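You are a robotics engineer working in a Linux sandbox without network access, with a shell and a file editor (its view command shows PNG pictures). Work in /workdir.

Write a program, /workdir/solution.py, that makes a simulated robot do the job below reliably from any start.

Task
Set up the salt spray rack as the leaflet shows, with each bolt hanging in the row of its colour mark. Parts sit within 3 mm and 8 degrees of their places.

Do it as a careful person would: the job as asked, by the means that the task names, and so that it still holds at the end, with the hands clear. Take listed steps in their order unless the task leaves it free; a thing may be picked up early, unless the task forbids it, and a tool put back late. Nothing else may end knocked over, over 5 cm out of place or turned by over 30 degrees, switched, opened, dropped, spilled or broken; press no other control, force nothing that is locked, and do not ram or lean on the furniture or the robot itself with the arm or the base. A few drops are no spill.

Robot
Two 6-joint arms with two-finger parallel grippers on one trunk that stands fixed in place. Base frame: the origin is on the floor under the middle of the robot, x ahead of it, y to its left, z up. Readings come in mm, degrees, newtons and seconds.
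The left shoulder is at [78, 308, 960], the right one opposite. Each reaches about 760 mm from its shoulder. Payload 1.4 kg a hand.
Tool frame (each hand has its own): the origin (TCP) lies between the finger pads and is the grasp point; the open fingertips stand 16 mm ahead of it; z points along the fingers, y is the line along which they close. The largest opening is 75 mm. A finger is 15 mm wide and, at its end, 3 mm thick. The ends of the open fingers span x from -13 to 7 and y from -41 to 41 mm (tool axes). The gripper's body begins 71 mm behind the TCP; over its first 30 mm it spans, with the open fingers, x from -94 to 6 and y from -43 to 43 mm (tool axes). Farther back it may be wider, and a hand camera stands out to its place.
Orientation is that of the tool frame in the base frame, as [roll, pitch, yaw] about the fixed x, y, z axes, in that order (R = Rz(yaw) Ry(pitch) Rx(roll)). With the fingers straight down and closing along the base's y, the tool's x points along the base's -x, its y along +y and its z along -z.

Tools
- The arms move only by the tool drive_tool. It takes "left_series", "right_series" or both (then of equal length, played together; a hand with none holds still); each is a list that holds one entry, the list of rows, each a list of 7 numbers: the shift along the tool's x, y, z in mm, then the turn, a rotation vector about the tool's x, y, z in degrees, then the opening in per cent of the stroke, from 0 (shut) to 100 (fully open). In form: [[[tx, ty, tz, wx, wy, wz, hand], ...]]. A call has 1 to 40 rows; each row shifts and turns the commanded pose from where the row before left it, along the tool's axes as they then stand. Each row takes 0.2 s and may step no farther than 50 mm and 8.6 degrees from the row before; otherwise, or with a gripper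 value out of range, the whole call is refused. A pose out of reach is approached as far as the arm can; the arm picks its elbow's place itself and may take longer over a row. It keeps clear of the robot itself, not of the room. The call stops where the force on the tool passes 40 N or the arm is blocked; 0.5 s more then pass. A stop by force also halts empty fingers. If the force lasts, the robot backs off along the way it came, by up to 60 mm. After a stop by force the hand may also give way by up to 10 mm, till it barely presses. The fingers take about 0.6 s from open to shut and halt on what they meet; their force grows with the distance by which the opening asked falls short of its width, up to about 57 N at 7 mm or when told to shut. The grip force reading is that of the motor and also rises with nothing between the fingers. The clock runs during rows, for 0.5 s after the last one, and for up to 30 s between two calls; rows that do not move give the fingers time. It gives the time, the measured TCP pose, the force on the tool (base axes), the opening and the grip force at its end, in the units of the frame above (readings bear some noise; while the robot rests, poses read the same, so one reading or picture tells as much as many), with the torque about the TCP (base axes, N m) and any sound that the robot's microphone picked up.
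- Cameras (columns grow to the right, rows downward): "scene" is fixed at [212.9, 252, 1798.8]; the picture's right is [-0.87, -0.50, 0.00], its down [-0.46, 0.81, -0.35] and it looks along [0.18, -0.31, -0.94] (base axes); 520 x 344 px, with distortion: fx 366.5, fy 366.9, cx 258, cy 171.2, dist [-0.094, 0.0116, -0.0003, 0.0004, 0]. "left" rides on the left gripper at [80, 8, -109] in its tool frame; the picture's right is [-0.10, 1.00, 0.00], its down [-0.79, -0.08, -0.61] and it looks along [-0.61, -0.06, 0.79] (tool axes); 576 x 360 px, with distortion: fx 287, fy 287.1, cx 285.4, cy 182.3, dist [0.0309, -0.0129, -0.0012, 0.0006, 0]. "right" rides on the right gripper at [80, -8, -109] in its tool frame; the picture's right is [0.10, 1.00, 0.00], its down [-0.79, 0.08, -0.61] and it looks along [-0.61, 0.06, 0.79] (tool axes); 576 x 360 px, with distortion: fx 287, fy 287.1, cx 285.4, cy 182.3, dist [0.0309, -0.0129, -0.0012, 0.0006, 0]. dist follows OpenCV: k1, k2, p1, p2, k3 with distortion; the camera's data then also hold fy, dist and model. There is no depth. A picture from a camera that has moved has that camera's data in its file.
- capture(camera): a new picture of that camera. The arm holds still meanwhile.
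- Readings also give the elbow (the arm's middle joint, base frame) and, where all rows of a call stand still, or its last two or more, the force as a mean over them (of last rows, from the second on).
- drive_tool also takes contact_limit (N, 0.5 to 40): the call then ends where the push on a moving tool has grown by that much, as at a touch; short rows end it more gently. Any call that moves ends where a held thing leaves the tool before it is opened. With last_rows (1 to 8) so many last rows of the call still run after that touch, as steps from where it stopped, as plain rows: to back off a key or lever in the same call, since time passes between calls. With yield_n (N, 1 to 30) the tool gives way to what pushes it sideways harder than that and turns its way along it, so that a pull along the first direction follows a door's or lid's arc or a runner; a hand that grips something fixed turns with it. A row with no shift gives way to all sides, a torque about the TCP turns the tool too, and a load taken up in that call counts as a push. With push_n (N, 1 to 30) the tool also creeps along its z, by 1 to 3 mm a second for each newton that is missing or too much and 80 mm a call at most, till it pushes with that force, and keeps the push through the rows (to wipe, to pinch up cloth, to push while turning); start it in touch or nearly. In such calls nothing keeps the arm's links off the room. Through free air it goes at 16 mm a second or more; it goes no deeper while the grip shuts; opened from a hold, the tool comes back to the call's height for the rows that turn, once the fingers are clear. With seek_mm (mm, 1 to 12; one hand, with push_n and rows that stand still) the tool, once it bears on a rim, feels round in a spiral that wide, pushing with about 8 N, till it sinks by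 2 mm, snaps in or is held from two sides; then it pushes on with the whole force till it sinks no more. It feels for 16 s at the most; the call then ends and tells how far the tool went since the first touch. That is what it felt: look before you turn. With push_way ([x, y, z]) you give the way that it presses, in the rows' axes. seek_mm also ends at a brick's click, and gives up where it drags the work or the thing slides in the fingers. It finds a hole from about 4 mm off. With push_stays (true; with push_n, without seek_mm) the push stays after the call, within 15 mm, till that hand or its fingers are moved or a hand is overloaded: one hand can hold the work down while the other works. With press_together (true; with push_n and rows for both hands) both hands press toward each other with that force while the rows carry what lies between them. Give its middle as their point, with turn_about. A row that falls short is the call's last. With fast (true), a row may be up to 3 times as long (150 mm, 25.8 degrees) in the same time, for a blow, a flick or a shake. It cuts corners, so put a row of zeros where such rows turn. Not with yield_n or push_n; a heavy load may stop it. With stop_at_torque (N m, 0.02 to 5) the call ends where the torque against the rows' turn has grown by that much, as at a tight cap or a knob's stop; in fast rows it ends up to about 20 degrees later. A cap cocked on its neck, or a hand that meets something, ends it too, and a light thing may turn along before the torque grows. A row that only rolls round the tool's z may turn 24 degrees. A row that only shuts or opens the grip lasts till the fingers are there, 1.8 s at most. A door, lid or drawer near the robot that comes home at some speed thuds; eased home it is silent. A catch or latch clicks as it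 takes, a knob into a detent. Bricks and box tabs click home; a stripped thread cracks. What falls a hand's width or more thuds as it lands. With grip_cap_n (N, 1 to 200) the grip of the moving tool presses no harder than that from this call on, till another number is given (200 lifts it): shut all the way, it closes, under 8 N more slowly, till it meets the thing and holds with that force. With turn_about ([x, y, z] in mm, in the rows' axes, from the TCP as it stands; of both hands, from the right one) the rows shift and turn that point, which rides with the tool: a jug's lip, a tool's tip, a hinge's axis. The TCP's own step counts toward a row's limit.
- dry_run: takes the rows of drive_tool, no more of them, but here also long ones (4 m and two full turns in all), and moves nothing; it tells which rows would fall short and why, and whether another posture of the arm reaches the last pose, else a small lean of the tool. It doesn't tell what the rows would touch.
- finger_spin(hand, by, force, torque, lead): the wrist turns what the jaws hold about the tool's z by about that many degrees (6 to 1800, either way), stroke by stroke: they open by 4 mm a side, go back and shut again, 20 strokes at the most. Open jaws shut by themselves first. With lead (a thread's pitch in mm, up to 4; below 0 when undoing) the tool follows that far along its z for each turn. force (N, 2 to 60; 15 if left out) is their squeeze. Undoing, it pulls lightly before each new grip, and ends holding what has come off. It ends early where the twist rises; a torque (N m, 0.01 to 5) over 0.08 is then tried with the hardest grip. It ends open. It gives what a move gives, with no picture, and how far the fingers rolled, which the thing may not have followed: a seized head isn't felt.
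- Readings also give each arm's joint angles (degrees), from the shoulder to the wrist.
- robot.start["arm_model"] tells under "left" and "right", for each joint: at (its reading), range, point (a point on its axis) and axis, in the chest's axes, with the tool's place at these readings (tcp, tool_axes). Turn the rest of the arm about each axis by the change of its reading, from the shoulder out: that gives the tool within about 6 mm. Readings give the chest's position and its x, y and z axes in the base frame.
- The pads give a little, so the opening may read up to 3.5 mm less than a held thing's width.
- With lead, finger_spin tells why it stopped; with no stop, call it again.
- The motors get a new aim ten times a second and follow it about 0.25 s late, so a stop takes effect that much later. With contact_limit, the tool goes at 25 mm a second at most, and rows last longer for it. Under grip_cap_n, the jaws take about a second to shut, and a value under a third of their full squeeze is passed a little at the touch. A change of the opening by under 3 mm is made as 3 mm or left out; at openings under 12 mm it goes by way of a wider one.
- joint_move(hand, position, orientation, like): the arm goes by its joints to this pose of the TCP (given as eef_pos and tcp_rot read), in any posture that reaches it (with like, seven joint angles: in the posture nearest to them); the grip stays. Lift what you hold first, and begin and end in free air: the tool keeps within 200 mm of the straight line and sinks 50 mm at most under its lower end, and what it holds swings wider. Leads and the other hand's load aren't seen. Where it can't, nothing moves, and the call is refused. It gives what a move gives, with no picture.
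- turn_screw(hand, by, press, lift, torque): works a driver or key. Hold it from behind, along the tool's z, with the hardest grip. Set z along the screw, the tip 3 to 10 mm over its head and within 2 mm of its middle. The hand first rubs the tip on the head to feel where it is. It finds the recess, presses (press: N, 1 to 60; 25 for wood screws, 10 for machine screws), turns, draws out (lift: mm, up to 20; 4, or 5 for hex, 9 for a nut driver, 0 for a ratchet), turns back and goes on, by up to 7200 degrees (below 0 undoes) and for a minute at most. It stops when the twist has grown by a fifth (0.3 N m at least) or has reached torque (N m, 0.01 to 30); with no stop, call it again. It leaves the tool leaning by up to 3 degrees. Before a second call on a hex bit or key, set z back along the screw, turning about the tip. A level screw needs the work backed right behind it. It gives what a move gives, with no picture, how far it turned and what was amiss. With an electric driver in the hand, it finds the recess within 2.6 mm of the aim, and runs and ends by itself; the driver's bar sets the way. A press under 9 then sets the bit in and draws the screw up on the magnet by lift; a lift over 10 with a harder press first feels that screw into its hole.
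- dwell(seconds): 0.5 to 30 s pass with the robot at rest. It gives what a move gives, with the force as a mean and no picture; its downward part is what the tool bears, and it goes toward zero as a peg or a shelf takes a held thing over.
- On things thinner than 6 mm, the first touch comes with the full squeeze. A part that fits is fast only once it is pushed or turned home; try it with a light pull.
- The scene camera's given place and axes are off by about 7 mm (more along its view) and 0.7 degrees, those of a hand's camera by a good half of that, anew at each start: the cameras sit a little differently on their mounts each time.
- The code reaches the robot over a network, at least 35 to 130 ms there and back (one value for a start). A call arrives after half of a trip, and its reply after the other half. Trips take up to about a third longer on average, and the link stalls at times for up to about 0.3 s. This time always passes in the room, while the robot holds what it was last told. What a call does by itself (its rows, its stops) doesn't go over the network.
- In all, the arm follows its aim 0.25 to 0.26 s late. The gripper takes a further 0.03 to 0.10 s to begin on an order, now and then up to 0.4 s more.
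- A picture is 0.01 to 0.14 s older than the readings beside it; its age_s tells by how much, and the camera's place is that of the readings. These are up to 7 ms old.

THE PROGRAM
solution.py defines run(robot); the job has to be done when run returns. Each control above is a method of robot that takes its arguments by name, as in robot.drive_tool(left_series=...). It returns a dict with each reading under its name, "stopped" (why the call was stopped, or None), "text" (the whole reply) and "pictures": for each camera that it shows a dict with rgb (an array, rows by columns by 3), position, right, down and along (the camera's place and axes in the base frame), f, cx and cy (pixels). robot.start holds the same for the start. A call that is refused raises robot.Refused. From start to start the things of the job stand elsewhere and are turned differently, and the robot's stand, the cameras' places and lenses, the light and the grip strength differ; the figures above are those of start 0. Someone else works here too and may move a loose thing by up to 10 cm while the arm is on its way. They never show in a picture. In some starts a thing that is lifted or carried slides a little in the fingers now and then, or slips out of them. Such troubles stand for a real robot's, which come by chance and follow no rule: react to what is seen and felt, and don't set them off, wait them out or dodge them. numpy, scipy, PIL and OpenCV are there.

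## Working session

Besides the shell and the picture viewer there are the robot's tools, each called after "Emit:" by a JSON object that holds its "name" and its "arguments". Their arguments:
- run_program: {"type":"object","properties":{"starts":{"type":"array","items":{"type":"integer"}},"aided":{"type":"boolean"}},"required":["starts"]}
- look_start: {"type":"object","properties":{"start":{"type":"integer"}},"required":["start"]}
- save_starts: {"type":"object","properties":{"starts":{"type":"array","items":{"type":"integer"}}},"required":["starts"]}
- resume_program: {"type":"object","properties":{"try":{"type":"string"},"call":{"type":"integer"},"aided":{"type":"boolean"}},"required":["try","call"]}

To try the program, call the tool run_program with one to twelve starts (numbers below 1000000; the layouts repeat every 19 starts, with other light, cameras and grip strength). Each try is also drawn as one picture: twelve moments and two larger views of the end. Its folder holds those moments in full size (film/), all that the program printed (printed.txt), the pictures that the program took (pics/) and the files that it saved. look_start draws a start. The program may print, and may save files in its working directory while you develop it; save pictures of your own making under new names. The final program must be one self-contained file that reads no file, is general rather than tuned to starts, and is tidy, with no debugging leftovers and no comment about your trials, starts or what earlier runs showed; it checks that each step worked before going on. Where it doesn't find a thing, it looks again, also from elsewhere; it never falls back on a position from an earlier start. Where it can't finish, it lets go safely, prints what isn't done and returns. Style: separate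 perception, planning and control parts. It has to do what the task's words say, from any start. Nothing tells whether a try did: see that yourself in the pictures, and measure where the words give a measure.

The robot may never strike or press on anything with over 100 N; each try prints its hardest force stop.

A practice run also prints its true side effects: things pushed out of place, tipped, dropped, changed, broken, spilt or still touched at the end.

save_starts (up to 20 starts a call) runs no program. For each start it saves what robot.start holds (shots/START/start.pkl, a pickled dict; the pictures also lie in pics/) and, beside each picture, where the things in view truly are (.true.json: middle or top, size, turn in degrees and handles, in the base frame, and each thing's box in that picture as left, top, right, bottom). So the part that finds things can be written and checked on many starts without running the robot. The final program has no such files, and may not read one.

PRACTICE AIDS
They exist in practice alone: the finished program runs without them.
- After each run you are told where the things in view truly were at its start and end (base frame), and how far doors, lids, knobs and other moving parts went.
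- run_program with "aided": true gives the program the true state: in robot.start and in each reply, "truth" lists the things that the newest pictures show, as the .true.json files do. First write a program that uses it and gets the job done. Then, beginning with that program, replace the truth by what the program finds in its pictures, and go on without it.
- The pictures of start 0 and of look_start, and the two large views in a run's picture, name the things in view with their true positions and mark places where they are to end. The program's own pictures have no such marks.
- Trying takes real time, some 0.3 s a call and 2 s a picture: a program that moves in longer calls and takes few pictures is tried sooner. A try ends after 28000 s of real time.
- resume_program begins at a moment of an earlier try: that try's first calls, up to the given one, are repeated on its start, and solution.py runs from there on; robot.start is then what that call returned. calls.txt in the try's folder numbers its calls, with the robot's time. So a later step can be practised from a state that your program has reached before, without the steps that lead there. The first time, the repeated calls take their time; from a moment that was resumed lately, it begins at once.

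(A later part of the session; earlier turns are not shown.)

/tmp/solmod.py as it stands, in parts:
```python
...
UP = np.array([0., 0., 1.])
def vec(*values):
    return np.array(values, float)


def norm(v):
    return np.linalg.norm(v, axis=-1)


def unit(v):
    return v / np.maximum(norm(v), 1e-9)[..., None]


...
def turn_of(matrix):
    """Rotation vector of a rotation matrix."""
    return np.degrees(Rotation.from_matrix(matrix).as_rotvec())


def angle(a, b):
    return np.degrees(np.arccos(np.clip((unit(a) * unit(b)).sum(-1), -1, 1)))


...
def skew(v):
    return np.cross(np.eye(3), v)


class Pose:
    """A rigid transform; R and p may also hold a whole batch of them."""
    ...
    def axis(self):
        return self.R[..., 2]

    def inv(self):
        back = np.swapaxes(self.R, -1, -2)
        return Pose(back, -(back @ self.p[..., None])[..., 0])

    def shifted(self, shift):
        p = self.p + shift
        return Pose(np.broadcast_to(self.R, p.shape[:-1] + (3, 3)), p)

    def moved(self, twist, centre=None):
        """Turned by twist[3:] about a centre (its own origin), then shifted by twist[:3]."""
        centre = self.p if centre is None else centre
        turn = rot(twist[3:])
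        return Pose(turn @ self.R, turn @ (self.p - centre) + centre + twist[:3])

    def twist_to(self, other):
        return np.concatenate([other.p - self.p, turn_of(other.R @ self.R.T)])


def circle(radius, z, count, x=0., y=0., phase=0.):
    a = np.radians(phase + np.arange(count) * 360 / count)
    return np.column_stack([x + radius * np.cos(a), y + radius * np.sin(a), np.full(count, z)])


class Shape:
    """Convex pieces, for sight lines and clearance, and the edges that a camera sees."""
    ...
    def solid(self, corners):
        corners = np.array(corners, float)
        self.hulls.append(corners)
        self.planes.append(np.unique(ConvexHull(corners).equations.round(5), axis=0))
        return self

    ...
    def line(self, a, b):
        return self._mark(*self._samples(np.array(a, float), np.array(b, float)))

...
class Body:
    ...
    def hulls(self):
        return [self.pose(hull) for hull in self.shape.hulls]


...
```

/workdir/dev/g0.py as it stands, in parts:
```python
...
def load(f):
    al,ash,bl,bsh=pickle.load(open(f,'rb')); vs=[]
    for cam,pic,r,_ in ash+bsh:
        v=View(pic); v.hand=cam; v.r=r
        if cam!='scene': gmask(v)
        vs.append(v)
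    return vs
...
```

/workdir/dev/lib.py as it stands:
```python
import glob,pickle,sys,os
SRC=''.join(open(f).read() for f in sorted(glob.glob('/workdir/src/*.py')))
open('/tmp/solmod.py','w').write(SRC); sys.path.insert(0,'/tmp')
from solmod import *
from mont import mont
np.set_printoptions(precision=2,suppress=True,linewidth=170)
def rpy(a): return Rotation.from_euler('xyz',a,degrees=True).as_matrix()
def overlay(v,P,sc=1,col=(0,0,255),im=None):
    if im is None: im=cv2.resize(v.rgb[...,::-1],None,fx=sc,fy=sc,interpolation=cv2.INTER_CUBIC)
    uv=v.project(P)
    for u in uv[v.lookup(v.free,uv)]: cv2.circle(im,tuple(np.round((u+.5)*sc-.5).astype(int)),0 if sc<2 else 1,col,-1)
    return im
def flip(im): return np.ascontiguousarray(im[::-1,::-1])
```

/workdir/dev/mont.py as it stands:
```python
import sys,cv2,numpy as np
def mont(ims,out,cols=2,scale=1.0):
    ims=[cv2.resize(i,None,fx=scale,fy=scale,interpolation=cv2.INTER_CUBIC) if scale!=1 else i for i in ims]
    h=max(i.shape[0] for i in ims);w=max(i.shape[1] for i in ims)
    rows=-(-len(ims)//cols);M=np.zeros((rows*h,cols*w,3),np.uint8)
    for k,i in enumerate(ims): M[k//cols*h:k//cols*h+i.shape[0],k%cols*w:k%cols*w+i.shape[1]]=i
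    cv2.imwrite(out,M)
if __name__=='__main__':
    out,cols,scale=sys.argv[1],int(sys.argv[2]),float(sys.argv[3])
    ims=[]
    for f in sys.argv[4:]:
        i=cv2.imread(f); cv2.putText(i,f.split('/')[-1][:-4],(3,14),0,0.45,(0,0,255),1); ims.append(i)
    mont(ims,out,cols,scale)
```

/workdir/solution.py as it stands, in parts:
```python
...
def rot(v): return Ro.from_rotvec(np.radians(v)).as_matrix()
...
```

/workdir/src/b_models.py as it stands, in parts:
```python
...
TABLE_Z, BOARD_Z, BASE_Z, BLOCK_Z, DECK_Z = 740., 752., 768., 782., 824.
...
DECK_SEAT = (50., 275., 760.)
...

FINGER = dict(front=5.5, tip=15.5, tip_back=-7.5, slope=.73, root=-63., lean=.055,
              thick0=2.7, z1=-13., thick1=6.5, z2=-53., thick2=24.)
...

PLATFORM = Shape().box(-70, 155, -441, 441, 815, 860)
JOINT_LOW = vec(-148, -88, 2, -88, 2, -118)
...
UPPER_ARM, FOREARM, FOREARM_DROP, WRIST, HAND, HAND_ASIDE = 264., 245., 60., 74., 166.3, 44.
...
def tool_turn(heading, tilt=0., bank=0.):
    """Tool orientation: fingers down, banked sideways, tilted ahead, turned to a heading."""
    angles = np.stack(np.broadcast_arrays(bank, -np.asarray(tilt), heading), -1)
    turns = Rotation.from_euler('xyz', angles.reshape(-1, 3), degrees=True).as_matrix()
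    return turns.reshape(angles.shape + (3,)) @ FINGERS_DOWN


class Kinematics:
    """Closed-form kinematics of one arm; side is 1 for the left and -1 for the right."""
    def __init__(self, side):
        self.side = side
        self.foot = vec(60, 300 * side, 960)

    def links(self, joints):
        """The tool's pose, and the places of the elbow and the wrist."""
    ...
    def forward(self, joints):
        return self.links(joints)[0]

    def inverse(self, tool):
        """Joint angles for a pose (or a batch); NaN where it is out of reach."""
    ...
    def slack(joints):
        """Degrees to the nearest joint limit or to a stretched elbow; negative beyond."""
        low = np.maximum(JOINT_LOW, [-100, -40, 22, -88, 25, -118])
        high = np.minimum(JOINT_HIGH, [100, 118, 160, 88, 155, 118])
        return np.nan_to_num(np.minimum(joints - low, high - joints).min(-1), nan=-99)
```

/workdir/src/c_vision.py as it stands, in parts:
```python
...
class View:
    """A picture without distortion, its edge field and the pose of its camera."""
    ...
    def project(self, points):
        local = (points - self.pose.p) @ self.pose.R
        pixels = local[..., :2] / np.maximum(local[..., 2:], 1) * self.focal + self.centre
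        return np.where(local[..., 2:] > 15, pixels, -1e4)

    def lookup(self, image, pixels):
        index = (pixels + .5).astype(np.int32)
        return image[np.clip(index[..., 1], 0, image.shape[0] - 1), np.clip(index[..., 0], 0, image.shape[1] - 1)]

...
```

View /workdir/v/a.png

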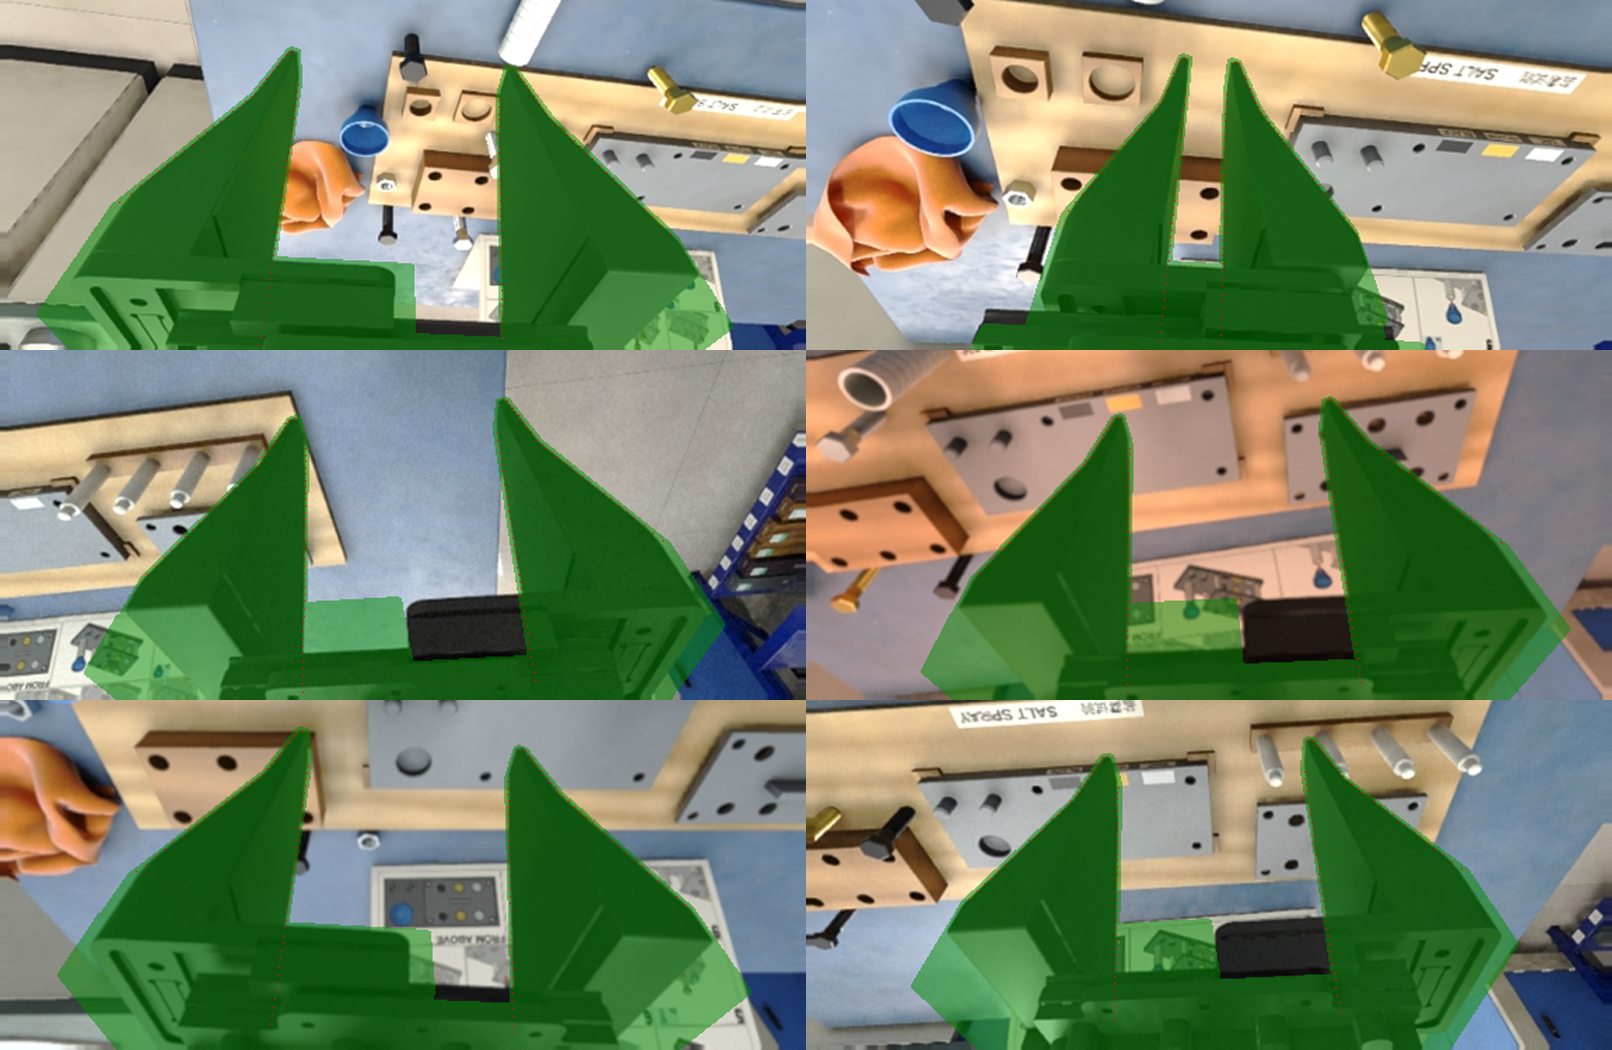

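```bash
cd /workdir; python3 - <<'E'
s=open('src/b_models.py').read()
a=s.index("FINGER = dict("); b=s.index("PLATFORM = ")
s=s[:a]+'''FINGER_TIP = 15.5
FULL_OPENING = 75.


def finger_section(z, opening):
    """Corners of a finger's cross section at z (tool frame): front outer, front inner, back inner, back outer."""
    outer = opening / 2 + np.interp(-z, [-FINGER_TIP, 11.1, 52.8], [2.6, 7.3, 24.5])
    inner = opening / 2 + .037 * (FINGER_TIP - z)
    back = -7.5 - .84 * (FINGER_TIP - z)
    return np.array([(5.8, outer, z), (5.8, inner, z), (back, inner, z), (back, outer, z)])


def hand_shape(opening):
    """The fingers and the body of a gripper, in its tool frame."""
    shape = Shape(2.5)
    for side in (-1, 1):
        tip, neck, heel, root = (finger_section(z, opening) * [1, side, 1] for z in (FINGER_TIP, -11.1, -52.8, -66))
        for lower, upper in ((tip, neck), (neck, heel), (heel, root)):
            shape.solid(np.vstack([lower, upper]))
        shape.line(tip[0], neck[0]).line(neck[0], heel[0]).line(tip[2], heel[2]).line(tip[0], tip[1])
    half = max(opening / 2 + 25, 43)
    return shape.solid([(x, y, z) for x in (-94, 6) for y in (-half, half) for z in (-62, -100)])


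def hand_probes(opening, side):
    """Points on a hand for clearance checks (tool frame), in groups by the gap that they should keep."""
    def fingers(levels):
        rows = [np.linspace(section[a], section[b], 2 + int(norm(section[a] - section[b]) / 12))
                for section in (finger_section(z, opening) for z in levels) for a, b in ((0, 3), (1, 2))]
        return np.vstack(rows + [row * [1, -1, 1] for row in rows])

    half = max(opening / 2 + 25, 43)
    body = [(x, y, -62) for x in np.linspace(-94, 6, 7) for y in np.linspace(-half, half, 7)]
    body += [(x, y, z) for x in (-94, 6) for y in np.linspace(-43, 43, 5) for z in (-80, -100)]
    motor = np.vstack([circle(32, z, 8, -HAND_ASIDE) for z in (-120, -150, -180)])
    cube = np.array([(x, y, z) for x in (-14, 0, 14) for y in (-14, 0, 14) for z in (-26, 1)])
    camera = cube @ rot([0, -37.6, 0]).T + (80, 8 * side, -109)
    stick = np.linspace((0, 4 * side, -114), (70, 8 * side, -114), 5)
    return [fingers((FINGER_TIP, 10, 4)), fingers((-3, -11, -20, -30, -41, -53)), np.vstack([body, motor, camera, stick])]


'''+s[b:]
s=s.replace('''        self.foot = vec(60, 300 * side, 960)
''','''        self.foot = vec(60, 300 * side, 960)
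''')
open('src/b_models.py','w').write(s)
E
cat > src/d_world.py <<'E'


# ======================================================================================
# Perception: where the fixtures and the hands are
# ======================================================================================

class Trouble(Exception):
    """Something that keeps a step from being done as planned."""


def find_board(view):
    """The board's pose from the scene picture: bare wood with grey plates, on the blue table."""
    cell = 6.
    xs, ys = np.meshgrid(np.arange(-100, 1100, cell), np.arange(-900, 900, cell), indexing='ij')
    pixels = view.project(np.dstack([xs, ys, np.full_like(xs, BOARD_Z)]))
    colour = view.lookup(view.rgb, pixels).astype(np.float32)
    seen = view.lookup(view.free, pixels)
    warmth = (colour[..., 0] - colour[..., 2]) / (colour[..., 0] + colour[..., 2] + 60)
    warmth = (np.clip(warmth - np.median(warmth[seen]), -.15, .15) * seen).astype(np.float32)
    us, vs = np.meshgrid(np.arange(-45, 46) * cell, np.arange(-85, 86) * cell, indexing='ij')
    best = (-1, None)
    for yaw in np.arange(-30, 31, 2.):
        x, y, _ = np.moveaxis(np.dstack([us, vs, 0 * us]) @ rot([0, 0, yaw]), -1, 0)
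        pattern = np.where((abs(x) < 130) & (abs(y) < 400), 1., -1. * ((abs(x) < 190) & (abs(y) < 450)))
        pattern[(abs(x) < 60) & (abs(y) < 140) | (abs(x - DECK_SEAT[0]) < 56) & (abs(y - DECK_SEAT[1]) < 87)] = -.5
        _, score, _, (j, i) = cv2.minMaxLoc(cv2.matchTemplate(warmth, pattern.astype(np.float32), cv2.TM_CCORR_NORMED))
        if score > best[0]:
            best = (score, Pose(rot([0, 0, yaw]), (xs[i + 45, 0], ys[0, j + 85], 0)))
    return best[1] if best[0] > .35 else None


class HandTracker:
    """Learns from pictures how a hand's true pose differs from what its motors read (a Kalman filter).

    State: joint offsets, joint play, a drifting rest, sag of three joints, tool offset, foot offset."""

    DRIFT = vec(.07, .1, .1, .12, .1, .12)
    PLAY = .15
    SPREAD = np.concatenate([[.8, .8, 1.2, 2., 2.5, 2.5], [PLAY] * 6, DRIFT, [1., 1., 1.5],
                             [4, 4, 4, .8, .8, .8], [10, 10, 4, .3, .3, .8]])

    def __init__(self, kinematics):
        self.kinematics = kinematics
        self.state = np.zeros(len(self.SPREAD))
        self.covariance = np.diag(self.SPREAD ** 2)
        self.joints, self.lean = None, np.zeros(6)

    def follow(self, joints, lean):
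        """Takes a new reading; lean tells to which side each joint was last driven."""
        if self.joints is not None:
            keep = np.ones(len(self.state))
            keep[12:18] = np.exp(-norm(joints - self.joints) / 25)
            self.state *= keep
            self.covariance = self.covariance * np.outer(keep, keep) + np.diag((1 - keep ** 2) * self.SPREAD ** 2)
        self.joints, self.lean = joints, lean

    def _levers(self, joints):
        tool, elbow, wrist = self.kinematics.links(joints)
        hand, foot = tool(vec(-HAND_ASIDE, 0, -100)), self.kinematics.foot
        reach = [norm((point - foot)[..., :2]) for point in (hand, elbow, wrist)]
        levers = np.zeros(np.shape(joints))
        levers[..., 1:4] = np.stack([reach[0] - 400, reach[0] - reach[1] - 250, reach[0] - reach[2]], -1) / 300
        return levers

    def _bend(self, joints):
        return (self.state[:6] + self.state[6:12] * self.lean + self.state[12:18]
                + np.pad(self.state[18:21], (1, 2)) * self._levers(joints))

    def _ends(self):
        return Pose().moved(self.state[27:], self.kinematics.foot), Pose().moved(self.state[21:27])

    def pose(self, joints=None):
        """The true pose of the tool at these readings (the present ones if left out)."""
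        joints = self.joints if joints is None else joints
        foot, tool = self._ends()
        return foot @ self.kinematics.forward(joints + self._bend(joints)) @ tool

    def readings(self, pose):
        """The joint readings at which the tool truly has this pose (or these poses)."""
        foot, tool = self._ends()
        joints = self.kinematics.inverse(foot.inv() @ pose @ tool.inv())
        return joints - self._bend(joints - self._bend(joints))

    def _sensitivity(self):
        jacobian, pose = self.kinematics.jacobian(self.joints), self.pose()
        foot = np.eye(6)
        foot[:3, 3:] = -np.radians(skew(pose.p - self.kinematics.foot))
        return np.hstack([jacobian, jacobian * self.lean, jacobian, (jacobian * self._levers(self.joints))[:, 1:4],
                          np.kron(np.eye(2), pose.R), foot])

    def spread(self):
        """Covariance of the present pose, as a twist."""
        sensitivity = self._sensitivity()
        return sensitivity @ self.covariance @ sensitivity.T + np.diag([.02] * 3 + [.001] * 3)

    def learn(self, fit):
        """Takes in a pose that was fitted to a picture with spread() as its prior."""
        spread = self.spread()
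        gain = self.covariance @ self._sensitivity().T @ np.linalg.inv(spread)
        after = np.linalg.inv(np.linalg.inv(spread) + fit.information / 3)
        for _ in range(2):
            self.state = self.state + gain @ self.pose().twist_to(fit.pose)
        self.covariance = self.covariance - gain @ (spread - after) @ gain.T
E
cat > src/f_plan.py <<'E'


# ======================================================================================
# Planning: clearance and routes
# ======================================================================================

class Relief:
    """A height map of everything that a hand has to keep clear of."""

    CELL = 2.
    CORNER = vec(-100, -900)
    SIZE = (620, 900)

    def __init__(self, bodies, below=None):
        self.heights = np.zeros(self.SIZE, np.float32) if below is None else below.heights.copy()
        self.grown = {}
        for body in bodies:
            for hull, planes in zip(body.hulls(), body.shape.planes):
                normals = planes[:, :3] @ body.pose.R.T
                self._raise(hull, normals, planes[:, 3] - normals @ body.pose.p)

    def _raise(self, hull, normals, offsets):
        low = np.maximum((hull[:, :2].min(0) - self.CORNER) / self.CELL, 0).astype(int)
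        high = np.minimum((hull[:, :2].max(0) - self.CORNER) / self.CELL + 2, self.SIZE).astype(int)
        if (high > low).all():
            x = (self.CORNER[0] + self.CELL * np.arange(low[0], high[0]))[:, None, None]
            y = (self.CORNER[1] + self.CELL * np.arange(low[1], high[1]))[None, :, None]
            slope = np.where(abs(normals[:, 2]) < 1e-4, 1e-4, normals[:, 2])
            levels = -(normals[:, 0] * x + normals[:, 1] * y + offsets) / slope
            top, bottom = levels[..., slope > 0].min(-1), levels[..., slope < 0].max(-1)
            patch = self.heights[low[0]:high[0], low[1]:high[1]]
            np.maximum(patch, np.where(top >= bottom, top, 0), out=patch)

    def gap(self, points, margin=0):
        """Height of the points above all that lies within margin around them."""
        cells = int(round(margin / self.CELL))
        if cells not in self.grown:
            self.grown[cells] = cv2.dilate(self.heights, cv2.getStructuringElement(cv2.MORPH_ELLIPSE, (2 * cells + 1,) * 2))
        index = np.clip(((points[..., :2] - self.CORNER) / self.CELL + .5).astype(np.int32), 0, np.subtract(self.SIZE, 1))
        return points[..., 2] - self.grown[cells][index[..., 0], index[..., 1]]


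CROWDED = 1000.
CEILING = 850.
GAPS = (((2, .5), (4, 1.5), (8, 2)), ((2, 2), (6, 5), (12, 8)), ((6, 5), (12, 11), (22, 20)))


def crowding(relief, tool, probes):
    """A cost for hand poses: nothing in free space, a little near things, CROWDED in collision."""
    cost = np.zeros(len(tool.p))
    for points, levels in zip(probes, GAPS):
        open_ = np.flatnonzero(cost < CROWDED)
        placed = tool[open_](points)
        for (aside, below), price in zip(levels[::-1], (1., 4., CROWDED)):
            near = (relief.gap(placed, aside) < below).any(1)
            open_, placed = open_[near], placed[near]
            cost[open_] += price
    return cost


def arm_is_clear(relief, kinematics, joints):
    """Whether wrist and forearm keep well clear at these joint angles."""
    tool, elbow, wrist = kinematics.links(joints)
    housing = tool(vec(-HAND_ASIDE, 0, -HAND))
    out = unit((wrist - kinematics.foot) * [1, 1, 0])
    points = np.stack([housing, housing + 45 * out, wrist, (wrist + housing) / 2 + 45 * out, (wrist + elbow) / 2], -2)
    return (relief.gap(points, 44) > 45).all(-1)


def joint_line(a, b, step):
    return np.linspace(a, b, 2 + int(np.abs(b - a).max() / step))


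def plan_route(relief, tracker, start, goal, probes, load=None):
    """Joint waypoints from start to goal that keep clear and travel above the loose things."""
    kinematics = tracker.kinematics
    outline = np.vstack([group[::3] for group in probes] + ([] if load is None else [load]))

    def price(a, b):
        joints = joint_line(a, b, 1.5)
        tool = tracker.pose(joints)
        points = tool(outline)
        cost = crowding(relief, tool, probes) + CROWDED * ~arm_is_clear(relief, kinematics, joints)
        if load is not None:
            held = tool(load)
            cost += CROWDED * (relief.gap(held, 2) < 1).any(1) + 4 * (relief.gap(held, 12) < 12).any(1)
        travel = np.diff(points, axis=0)
        low = np.clip((CEILING - points[1:, :, 2]) / 20, 0, 2)
        return (norm(travel).max(1).sum() / 100 + (low * norm(travel[..., :2])).max(1).sum() / 15
                + cost[1:-1].sum() * (1 if cost[1:-1].max(initial=0) >= CROWDED else .3))

    def stops(joints):
        pose = tracker.pose(joints)
        inward = unit((kinematics.foot - pose.p) * [1, 1, 0])
        shifts = [rise * UP + back * inward for rise in (30, 65, 100, 140) for back in (0, .8 * rise)]
        found = tracker.readings(pose.shifted(np.array(shifts)))
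        return [(joints, 0.)] + [(q, price(joints, q)) for q in found[kinematics.slack(found) > 1]]

    best = (price(start, goal), [start, goal])
    if best[0] > 1 + norm(tracker.pose(start).p - tracker.pose(goal).p) / 70:
        pairs = sorted(((ca + cb, a, b) for a, ca in stops(start) for b, cb in stops(goal)), key=lambda pair: pair[0])
        for ends, a, b in pairs:
            if ends + 1 < best[0]:
                middle = (a + b) / 2
                high = vec(middle[0], 10, 80, 65, 90, middle[5])
                best = min(best, (ends + price(a, b), [start, a, b, goal]), key=lambda option: option[0])
                if best[0] >= CROWDED / 20:
                    best = min(best, (ends + price(a, high) + price(high, b), [start, a, high, b, goal]),
                               key=lambda option: option[0])
    return best[1] if best[0] < CROWDED else None
E
cat > src/g_arm.py <<'E'


# ======================================================================================
# Control: one arm
# ======================================================================================

class Arm:
    """Drives one arm by joint readings, with its joints' friction allowed for."""

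    FRICTION = vec(.27, .75, .45, .6, .42, .45)
    SHAKE = vec(.8, 1.8, 1.3, 1.6, 1.1, 1.1)

    def __init__(self, robot, name):
        self.robot, self.name = robot, name
        self.side = 1 if name == 'left' else -1
        self.kinematics = Kinematics(self.side)
        self.tracker = HandTracker(self.kinematics)
        self.friction, self.sag, self.lean = self.FRICTION.copy(), np.zeros(6), np.zeros(6)
        self.order = FULL_OPENING
        self.mount = None
        self._read(robot.start)
        self.command = self.joints

    def _read(self, reply):
        self.reply = reply
        turn = Rotation.from_euler('xyz', reply[self.name + '_tcp_rot'], degrees=True).as_matrix()
        self.reading = Pose(turn, reply[self.name + '_eef_pos'])
        self.joints = self.kinematics.inverse(self.reading)
        if np.isnan(self.joints).any():
            self.joints = np.delete(reply[self.name + '_joint angles'], 2)
        self.opening = reply[self.name + '_opening']
        self.tracker.follow(self.joints, self.lean)

    @property
    def pose(self):
        """The true pose of the tool."""
        return self.tracker.pose()

    def play(self, commands, opening=None, **options):
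        """Sends joint commands as rows, one after the other."""
        if opening is not None:
            self.order = float(np.clip(opening, 0, FULL_OPENING))
        rows, last = [], self.kinematics.forward(self.command)
        for command in commands:
            goal = self.kinematics.forward(command)
            twist = last.twist_to(goal)
            count = 1 + int(max(norm(twist[:3]) / 48, norm(twist[3:]) / 8.3))
            for _ in range(count):
                rows.append([float(v) for v in (*(twist.reshape(2, 3) @ last.R / count).ravel(),
                                                self.order / FULL_OPENING * 100)])
                last = last.moved(twist / count)
        self.command = commands[-1]
        for first in range(0, len(rows), 40):
            self._read(self.robot.drive_tool(**{self.name + '_series': [rows[first:first + 40]]}, **options))
            if self.reply['stopped']:
                self.command = self.joints
                return self.reply['stopped']
        return None

    def travel(self, waypoints, speed=36.):
        """Follows straight joint lines at an eased pace (speed in mm a row)."""
        dense = np.vstack([joint_line(a, b, .5) for a, b in zip(waypoints, waypoints[1:])])
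        tool = self.kinematics.forward(dense)
        turning = np.maximum(angle(tool.axis[1:], tool.axis[:-1]), angle(tool.R[1:, :, 0], tool.R[:-1, :, 0]))
        length = np.append(0, np.cumsum(np.maximum(norm(np.diff(tool.p, axis=0)), 5 * turning) + 1e-6))
        count = 2 + int(length[-1] / speed)
        pace = np.minimum(1, np.minimum(np.arange(count) + 1, count - np.arange(count)) / 2.5)
        marks = np.cumsum(pace) / pace.sum() * length[-1]
        return self.trace(np.column_stack([np.interp(marks, length, column) for column in dense.T]))

    def trace(self, path, opening=None):
        """Follows joint readings row by row, leading each joint by its friction."""
        commands, at = [], self.joints
        for goal in path:
            moving = abs(goal - at) > .08
            self.lean = np.where(moving, np.sign(goal - at), self.lean if commands else 0)
            at = np.where(moving, goal, at)
            commands.append(goal - self.sag + self.lean * self.friction)
        return self.play(commands, opening)

    def settle(self, goal):
        """Shakes the joints, ever less, into the middle of their friction bands about the goal."""
        swings = [goal - self.sag + self.SHAKE * size * (-1) ** i for i, size in enumerate(np.linspace(1, .3, 6))]
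        self.lean = np.zeros(6)
        stopped = self.play(swings + [goal - self.sag])
        if not stopped:
            self.sag += .7 * (self.joints - goal)
        return stopped
E
cat > dev/ex4.py <<'E'

import pickle
def run(robot):
    arms={n:Arm(robot,n) for n in ('left','right')}; shots=[]
    def snap(cam):
        c=robot.capture(camera=cam); a=arms.get(cam)
        shots.append(dict(cam=cam,pic=c['pictures'][cam],truth=c.get('truth'),reply=a and {k:v for k,v in a.reply.items() if k not in('truth','pictures','arm_model')},lean=a and a.lean.copy(),cmd=a and a.command))
    def go(a,p,h,t):
        q=a.kinematics.inverse(Pose(tool_turn(h,t),p))
        if a.kinematics.slack(q)<1: print('no',p); return False
        s=a.travel([a.joints,q])
        if s or abs(a.joints-q).max()>1.5: print(p,s,a.joints-q)
        return True
    L,R=arms['left'],arms['right']
    go(L,(270,480,1000),0,0); go(R,(250,-500,1000),0,0); snap('scene')
    b=find_board(View(shots[0]['pic'])); print(b.p,turn_of(b.R))
    R.play([R.command]*3,0)
    for (x,y,z),h,t in [((-120,-330,980),0,0),((-170,-400,930),0,-8),((-140,-370,930),60,0),((-150,-170,930),-60,0),((-170,-170,930),0,-8),((-50,-150,920),10,0),((-50,-380,920),0,0),((50,-400,900),-10,10),((50,-270,900),0,10),((50,-130,900),15,15)]:
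        p=b((x,y,z)); p[0]=max(p[0],230)
        for dt in (0,8,16,24):
            if go(R,p,h,t+dt): snap('right'); break
    pickle.dump((b.p,shots),open('ex.pkl','wb'))
E
cat src/*.py dev/ex4.py > solution.py; cd dev; python3 - <<'E'
from lib import *
import json,time
for s in range(19):
    d=pickle.load(open(f'../shots/{s}/start.pkl','rb')); t=time.time(); b=find_board(View(d['pictures']['scene']))
    T=[x for c in ('scene','left') for x in json.load(open(f'../shots/{s}/pics/000_{c}.true.json'))['things'] if x['name']=='rack deck'][0]['centre']
    print(s,None if b is None else ((b.p-T+[50,275,0])[:2],turn_of(b.R)[2].round()),end='; ')
print(time.time()-t)
k=Kinematics(-1); q=vec(20,10,80,60,70,40); print(k.inverse(k.forward(q)))
E
```

```text
0 (array([-4., -5.]), np.float64(0.0)); 1 (array([-4., 25.]), np.float64(0.0)); 2 (array([-18.,   9.]), np.float64(0.0)); 3 (array([-8.,  7.]), np.float64(0.0)); 4 (array([-2., -5.]), np.float64(0.0)); 5 (array([16., -5.]), np.float64(0.0)); 6 (array([ -2., -15.]), np.float64(0.0)); 7 (array([-10.,   9.]), np.float64(0.0)); 8 (array([ 0., -5.]), np.float64(0.0)); 9 (array([14., -3.]), np.float64(0.0)); 10 (array([4., 5.]), np.float64(0.0)); 11 (array([-14.,  -5.]), np.float64(0.0)); 12 (array([14.,  5.]), np.float64(0.0)); 13 (array([10., 11.]), np.float64(0.0)); 14 (array([-10.,   5.]), np.float64(0.0)); 15 (array([14., 17.]), np.float64(0.0)); 16 (array([ 2., -9.]), np.float64(0.0)); 17 (array([ 2., -1.]), np.float64(0.0)); 18 (array([ 6., 19.]), np.float64(0.0)); 0.09682965278625488
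[20. 10. 80. 60. 70. 40.]
```

```bash
cd /workdir && ls && wc -l src/*.py dev/*.py && cat src/a_geometry.py
```

```text
dev
pics
runs
shots
solution.py
src
start0
v
  197 src/a_geometry.py
  200 src/b_models.py
  186 src/c_vision.py
  103 src/d_world.py
  110 src/f_plan.py
   88 src/g_arm.py
   39 dev/ex1.py
   13 dev/ex2.py
   33 dev/ex3.py
   22 dev/ex4.py
   24 dev/exlib.py
  101 dev/g0.py
   71 dev/g1.py
   23 dev/g2.py
   34 dev/g3.py
   40 dev/kin.py
   13 dev/lib.py
   13 dev/mont.py
 1310 total
import numpy as np
import cv2
from scipy.spatial import ConvexHull
from scipy.spatial.transform import Rotation

# ======================================================================================
# Geometry (mm and degrees, base frame unless noted)
# ======================================================================================

UP = np.array([0., 0., 1.])


def vec(*values):
    return np.array(values, float)


def norm(v):
    return np.linalg.norm(v, axis=-1)


def unit(v):
    return v / np.maximum(norm(v), 1e-9)[..., None]


def rot(turn):
    """Rotation matrix (or matrices) of a rotation vector."""
    return Rotation.from_rotvec(np.radians(turn)).as_matrix()


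def turn_of(matrix):
    """Rotation vector of a rotation matrix."""
    return np.degrees(Rotation.from_matrix(matrix).as_rotvec())


def angle(a, b):
    return np.degrees(np.arccos(np.clip((unit(a) * unit(b)).sum(-1), -1, 1)))


def align(a, b):
    """The smallest rotation that takes direction a to direction b."""
    return rot(unit(np.cross(a, b)) * angle(a, b)[..., None])


def skew(v):
    return np.cross(np.eye(3), v)


class Pose:
    """A rigid transform; R and p may also hold a whole batch of them."""

    def __init__(self, R=None, p=(0, 0, 0)):
        self.R = np.eye(3) if R is None else np.asarray(R, float)
        self.p = np.asarray(p, float)

    def __matmul__(self, other):
        return Pose(self.R @ other.R, (self.R @ other.p[..., None])[..., 0] + self.p)

    def __getitem__(self, index):
        return Pose(self.R[index], self.p[index])

    def __call__(self, points):
        if np.ndim(points) == 1:
            return self.R @ np.asarray(points, float) + self.p
        return points @ np.swapaxes(self.R, -1, -2) + self.p[..., None, :]

    @property
    def axis(self):
        return self.R[..., 2]

    def inv(self):
        back = np.swapaxes(self.R, -1, -2)
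        return Pose(back, -(back @ self.p[..., None])[..., 0])

    def shifted(self, shift):
        p = self.p + shift
        return Pose(np.broadcast_to(self.R, p.shape[:-1] + (3, 3)), p)

    def moved(self, twist, centre=None):
        """Turned by twist[3:] about a centre (its own origin), then shifted by twist[:3]."""
        centre = self.p if centre is None else centre
        turn = rot(twist[3:])
        return Pose(turn @ self.R, turn @ (self.p - centre) + centre + twist[:3])

    def twist_to(self, other):
        return np.concatenate([other.p - self.p, turn_of(other.R @ self.R.T)])


def circle(radius, z, count, x=0., y=0., phase=0.):
    a = np.radians(phase + np.arange(count) * 360 / count)
    return np.column_stack([x + radius * np.cos(a), y + radius * np.sin(a), np.full(count, z)])


class Shape:
    """Convex pieces, for sight lines and clearance, and the edges that a camera sees."""

    def __init__(self, step=3.):
        self.step = step
        self.hulls, self.planes, self.cones = [], [], []
        self.points = np.zeros((0, 3))
        self.tangents = np.zeros((0, 3))

    def solid(self, corners):
        corners = np.array(corners, float)
        self.hulls.append(corners)
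        self.planes.append(np.unique(ConvexHull(corners).equations.round(5), axis=0))
        return self

    def _mark(self, points, tangents):
        self.points = np.vstack([self.points, points])
        self.tangents = np.vstack([self.tangents, tangents])
        return self

    def _samples(self, a, b):
        count = max(1, int(round(norm(b - a) / self.step)))
        step = (b - a) / count
        return a + (np.arange(count)[:, None] + .5) * step, np.tile(step, (count, 1))

    def line(self, a, b):
        return self._mark(*self._samples(np.array(a, float), np.array(b, float)))

    def loop(self, corners):
        for a, b in zip(corners, np.roll(corners, 1, axis=0)):
            self.line(a, b)
        return self

    def ring(self, radius, z, x=0., y=0.):
        count = max(14, int(2 * np.pi * radius / self.step))
        along = circle(2 * np.pi * radius / count, 0, count, phase=90)
        return self._mark(circle(radius, z, count, x, y), along)

    def patch(self, x0, x1, y0, y1, z):
        return self.loop([(x0, y0, z), (x1, y0, z), (x1, y1, z), (x0, y1, z)])

    def prism(self, top, z0, foot=False):
        top = np.array(top, float)
        bottom = top * [1, 1, 0] + z0 * UP
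        self.solid(np.vstack([top, bottom])).loop(top)
        for a, b in zip(top, bottom):
            self.line(a, b)
        return self.loop(bottom) if foot else self

    def box(self, x0, x1, y0, y1, z0, z1, foot=False):
        return self.prism([(x0, y0, z1), (x1, y0, z1), (x1, y1, z1), (x0, y1, z1)], z0, foot)

    def cone(self, r0, z0, r1, z1, x=0., y=0.):
        self.cones.append((r0, z0, r1, z1, x, y))
        return self.solid(np.vstack([circle(r0, z0, 14, x, y), circle(r1, z1, 14, x, y)]))

    def edges(self, eye):
        """Edge samples and their steps, with the outlines of the round sides seen from eye."""
        found = [(self.points, self.tangents)]
        for r0, z0, r1, z1, x, y in self.cones:
            cosine = (r0 + (r1 - r0) * (eye[2] - z0) / (z1 - z0)) / (np.hypot(eye[0] - x, eye[1] - y) + 1e-6)
            if abs(cosine) < 1:
                for a in np.arctan2(eye[1] - y, eye[0] - x) + np.arccos(cosine) * vec(-1, 1):
                    out = vec(np.cos(a), np.sin(a), 0)
                    found.append(self._samples(vec(x, y, z0) + r0 * out, vec(x, y, z1) + r1 * out))
        return np.vstack([f[0] for f in found]), np.vstack([f[1] for f in found])

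    def hides(self, points, eye, skin=.25):
        """Which points lie behind or inside the shape, seen from eye."""
        hidden = np.zeros(len(points), bool)
        rays = unit(points - eye)
        for hull, planes in zip(self.hulls, self.planes):
            middle = hull.mean(0)
            aside = (middle - eye) @ (middle - eye) - (rays @ (middle - eye)) ** 2
            near = np.flatnonzero((aside < ((hull - middle) ** 2).sum(1).max()) & ~hidden)
            if len(near):
                at_point = points[near] @ planes[:, :3].T + planes[:, 3] + skin
                at_eye = planes[:, :3] @ eye + planes[:, 3] + skin
                cross = at_point / (at_point - at_eye + 1e-12)
                enter = np.where(at_point > 0, np.where(at_eye > 0, 2, cross), 0).max(1)
                hidden[near] = enter < np.where(at_eye > 0, cross, 1).min(1)
        return hidden


class Body:
    """A shape at a pose."""

    def __init__(self, shape, pose):
        self.shape, self.pose = shape, pose

    def hides(self, points, eye):
        back = self.pose.inv()
        return self.shape.hides(back(points), back(eye))

    def edges(self, eye, others=()):
        """The edge samples that are in sight of eye, and their steps."""
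        points, steps = self.shape.edges(self.pose.inv()(eye))
        points, steps = self.pose(points), steps @ self.pose.R.T
        for body in (self, *others):
            seen = ~body.hides(points, eye)
            points, steps = points[seen], steps[seen]
        return points, steps

    def hulls(self):
        return [self.pose(hull) for hull in self.shape.hulls]
```

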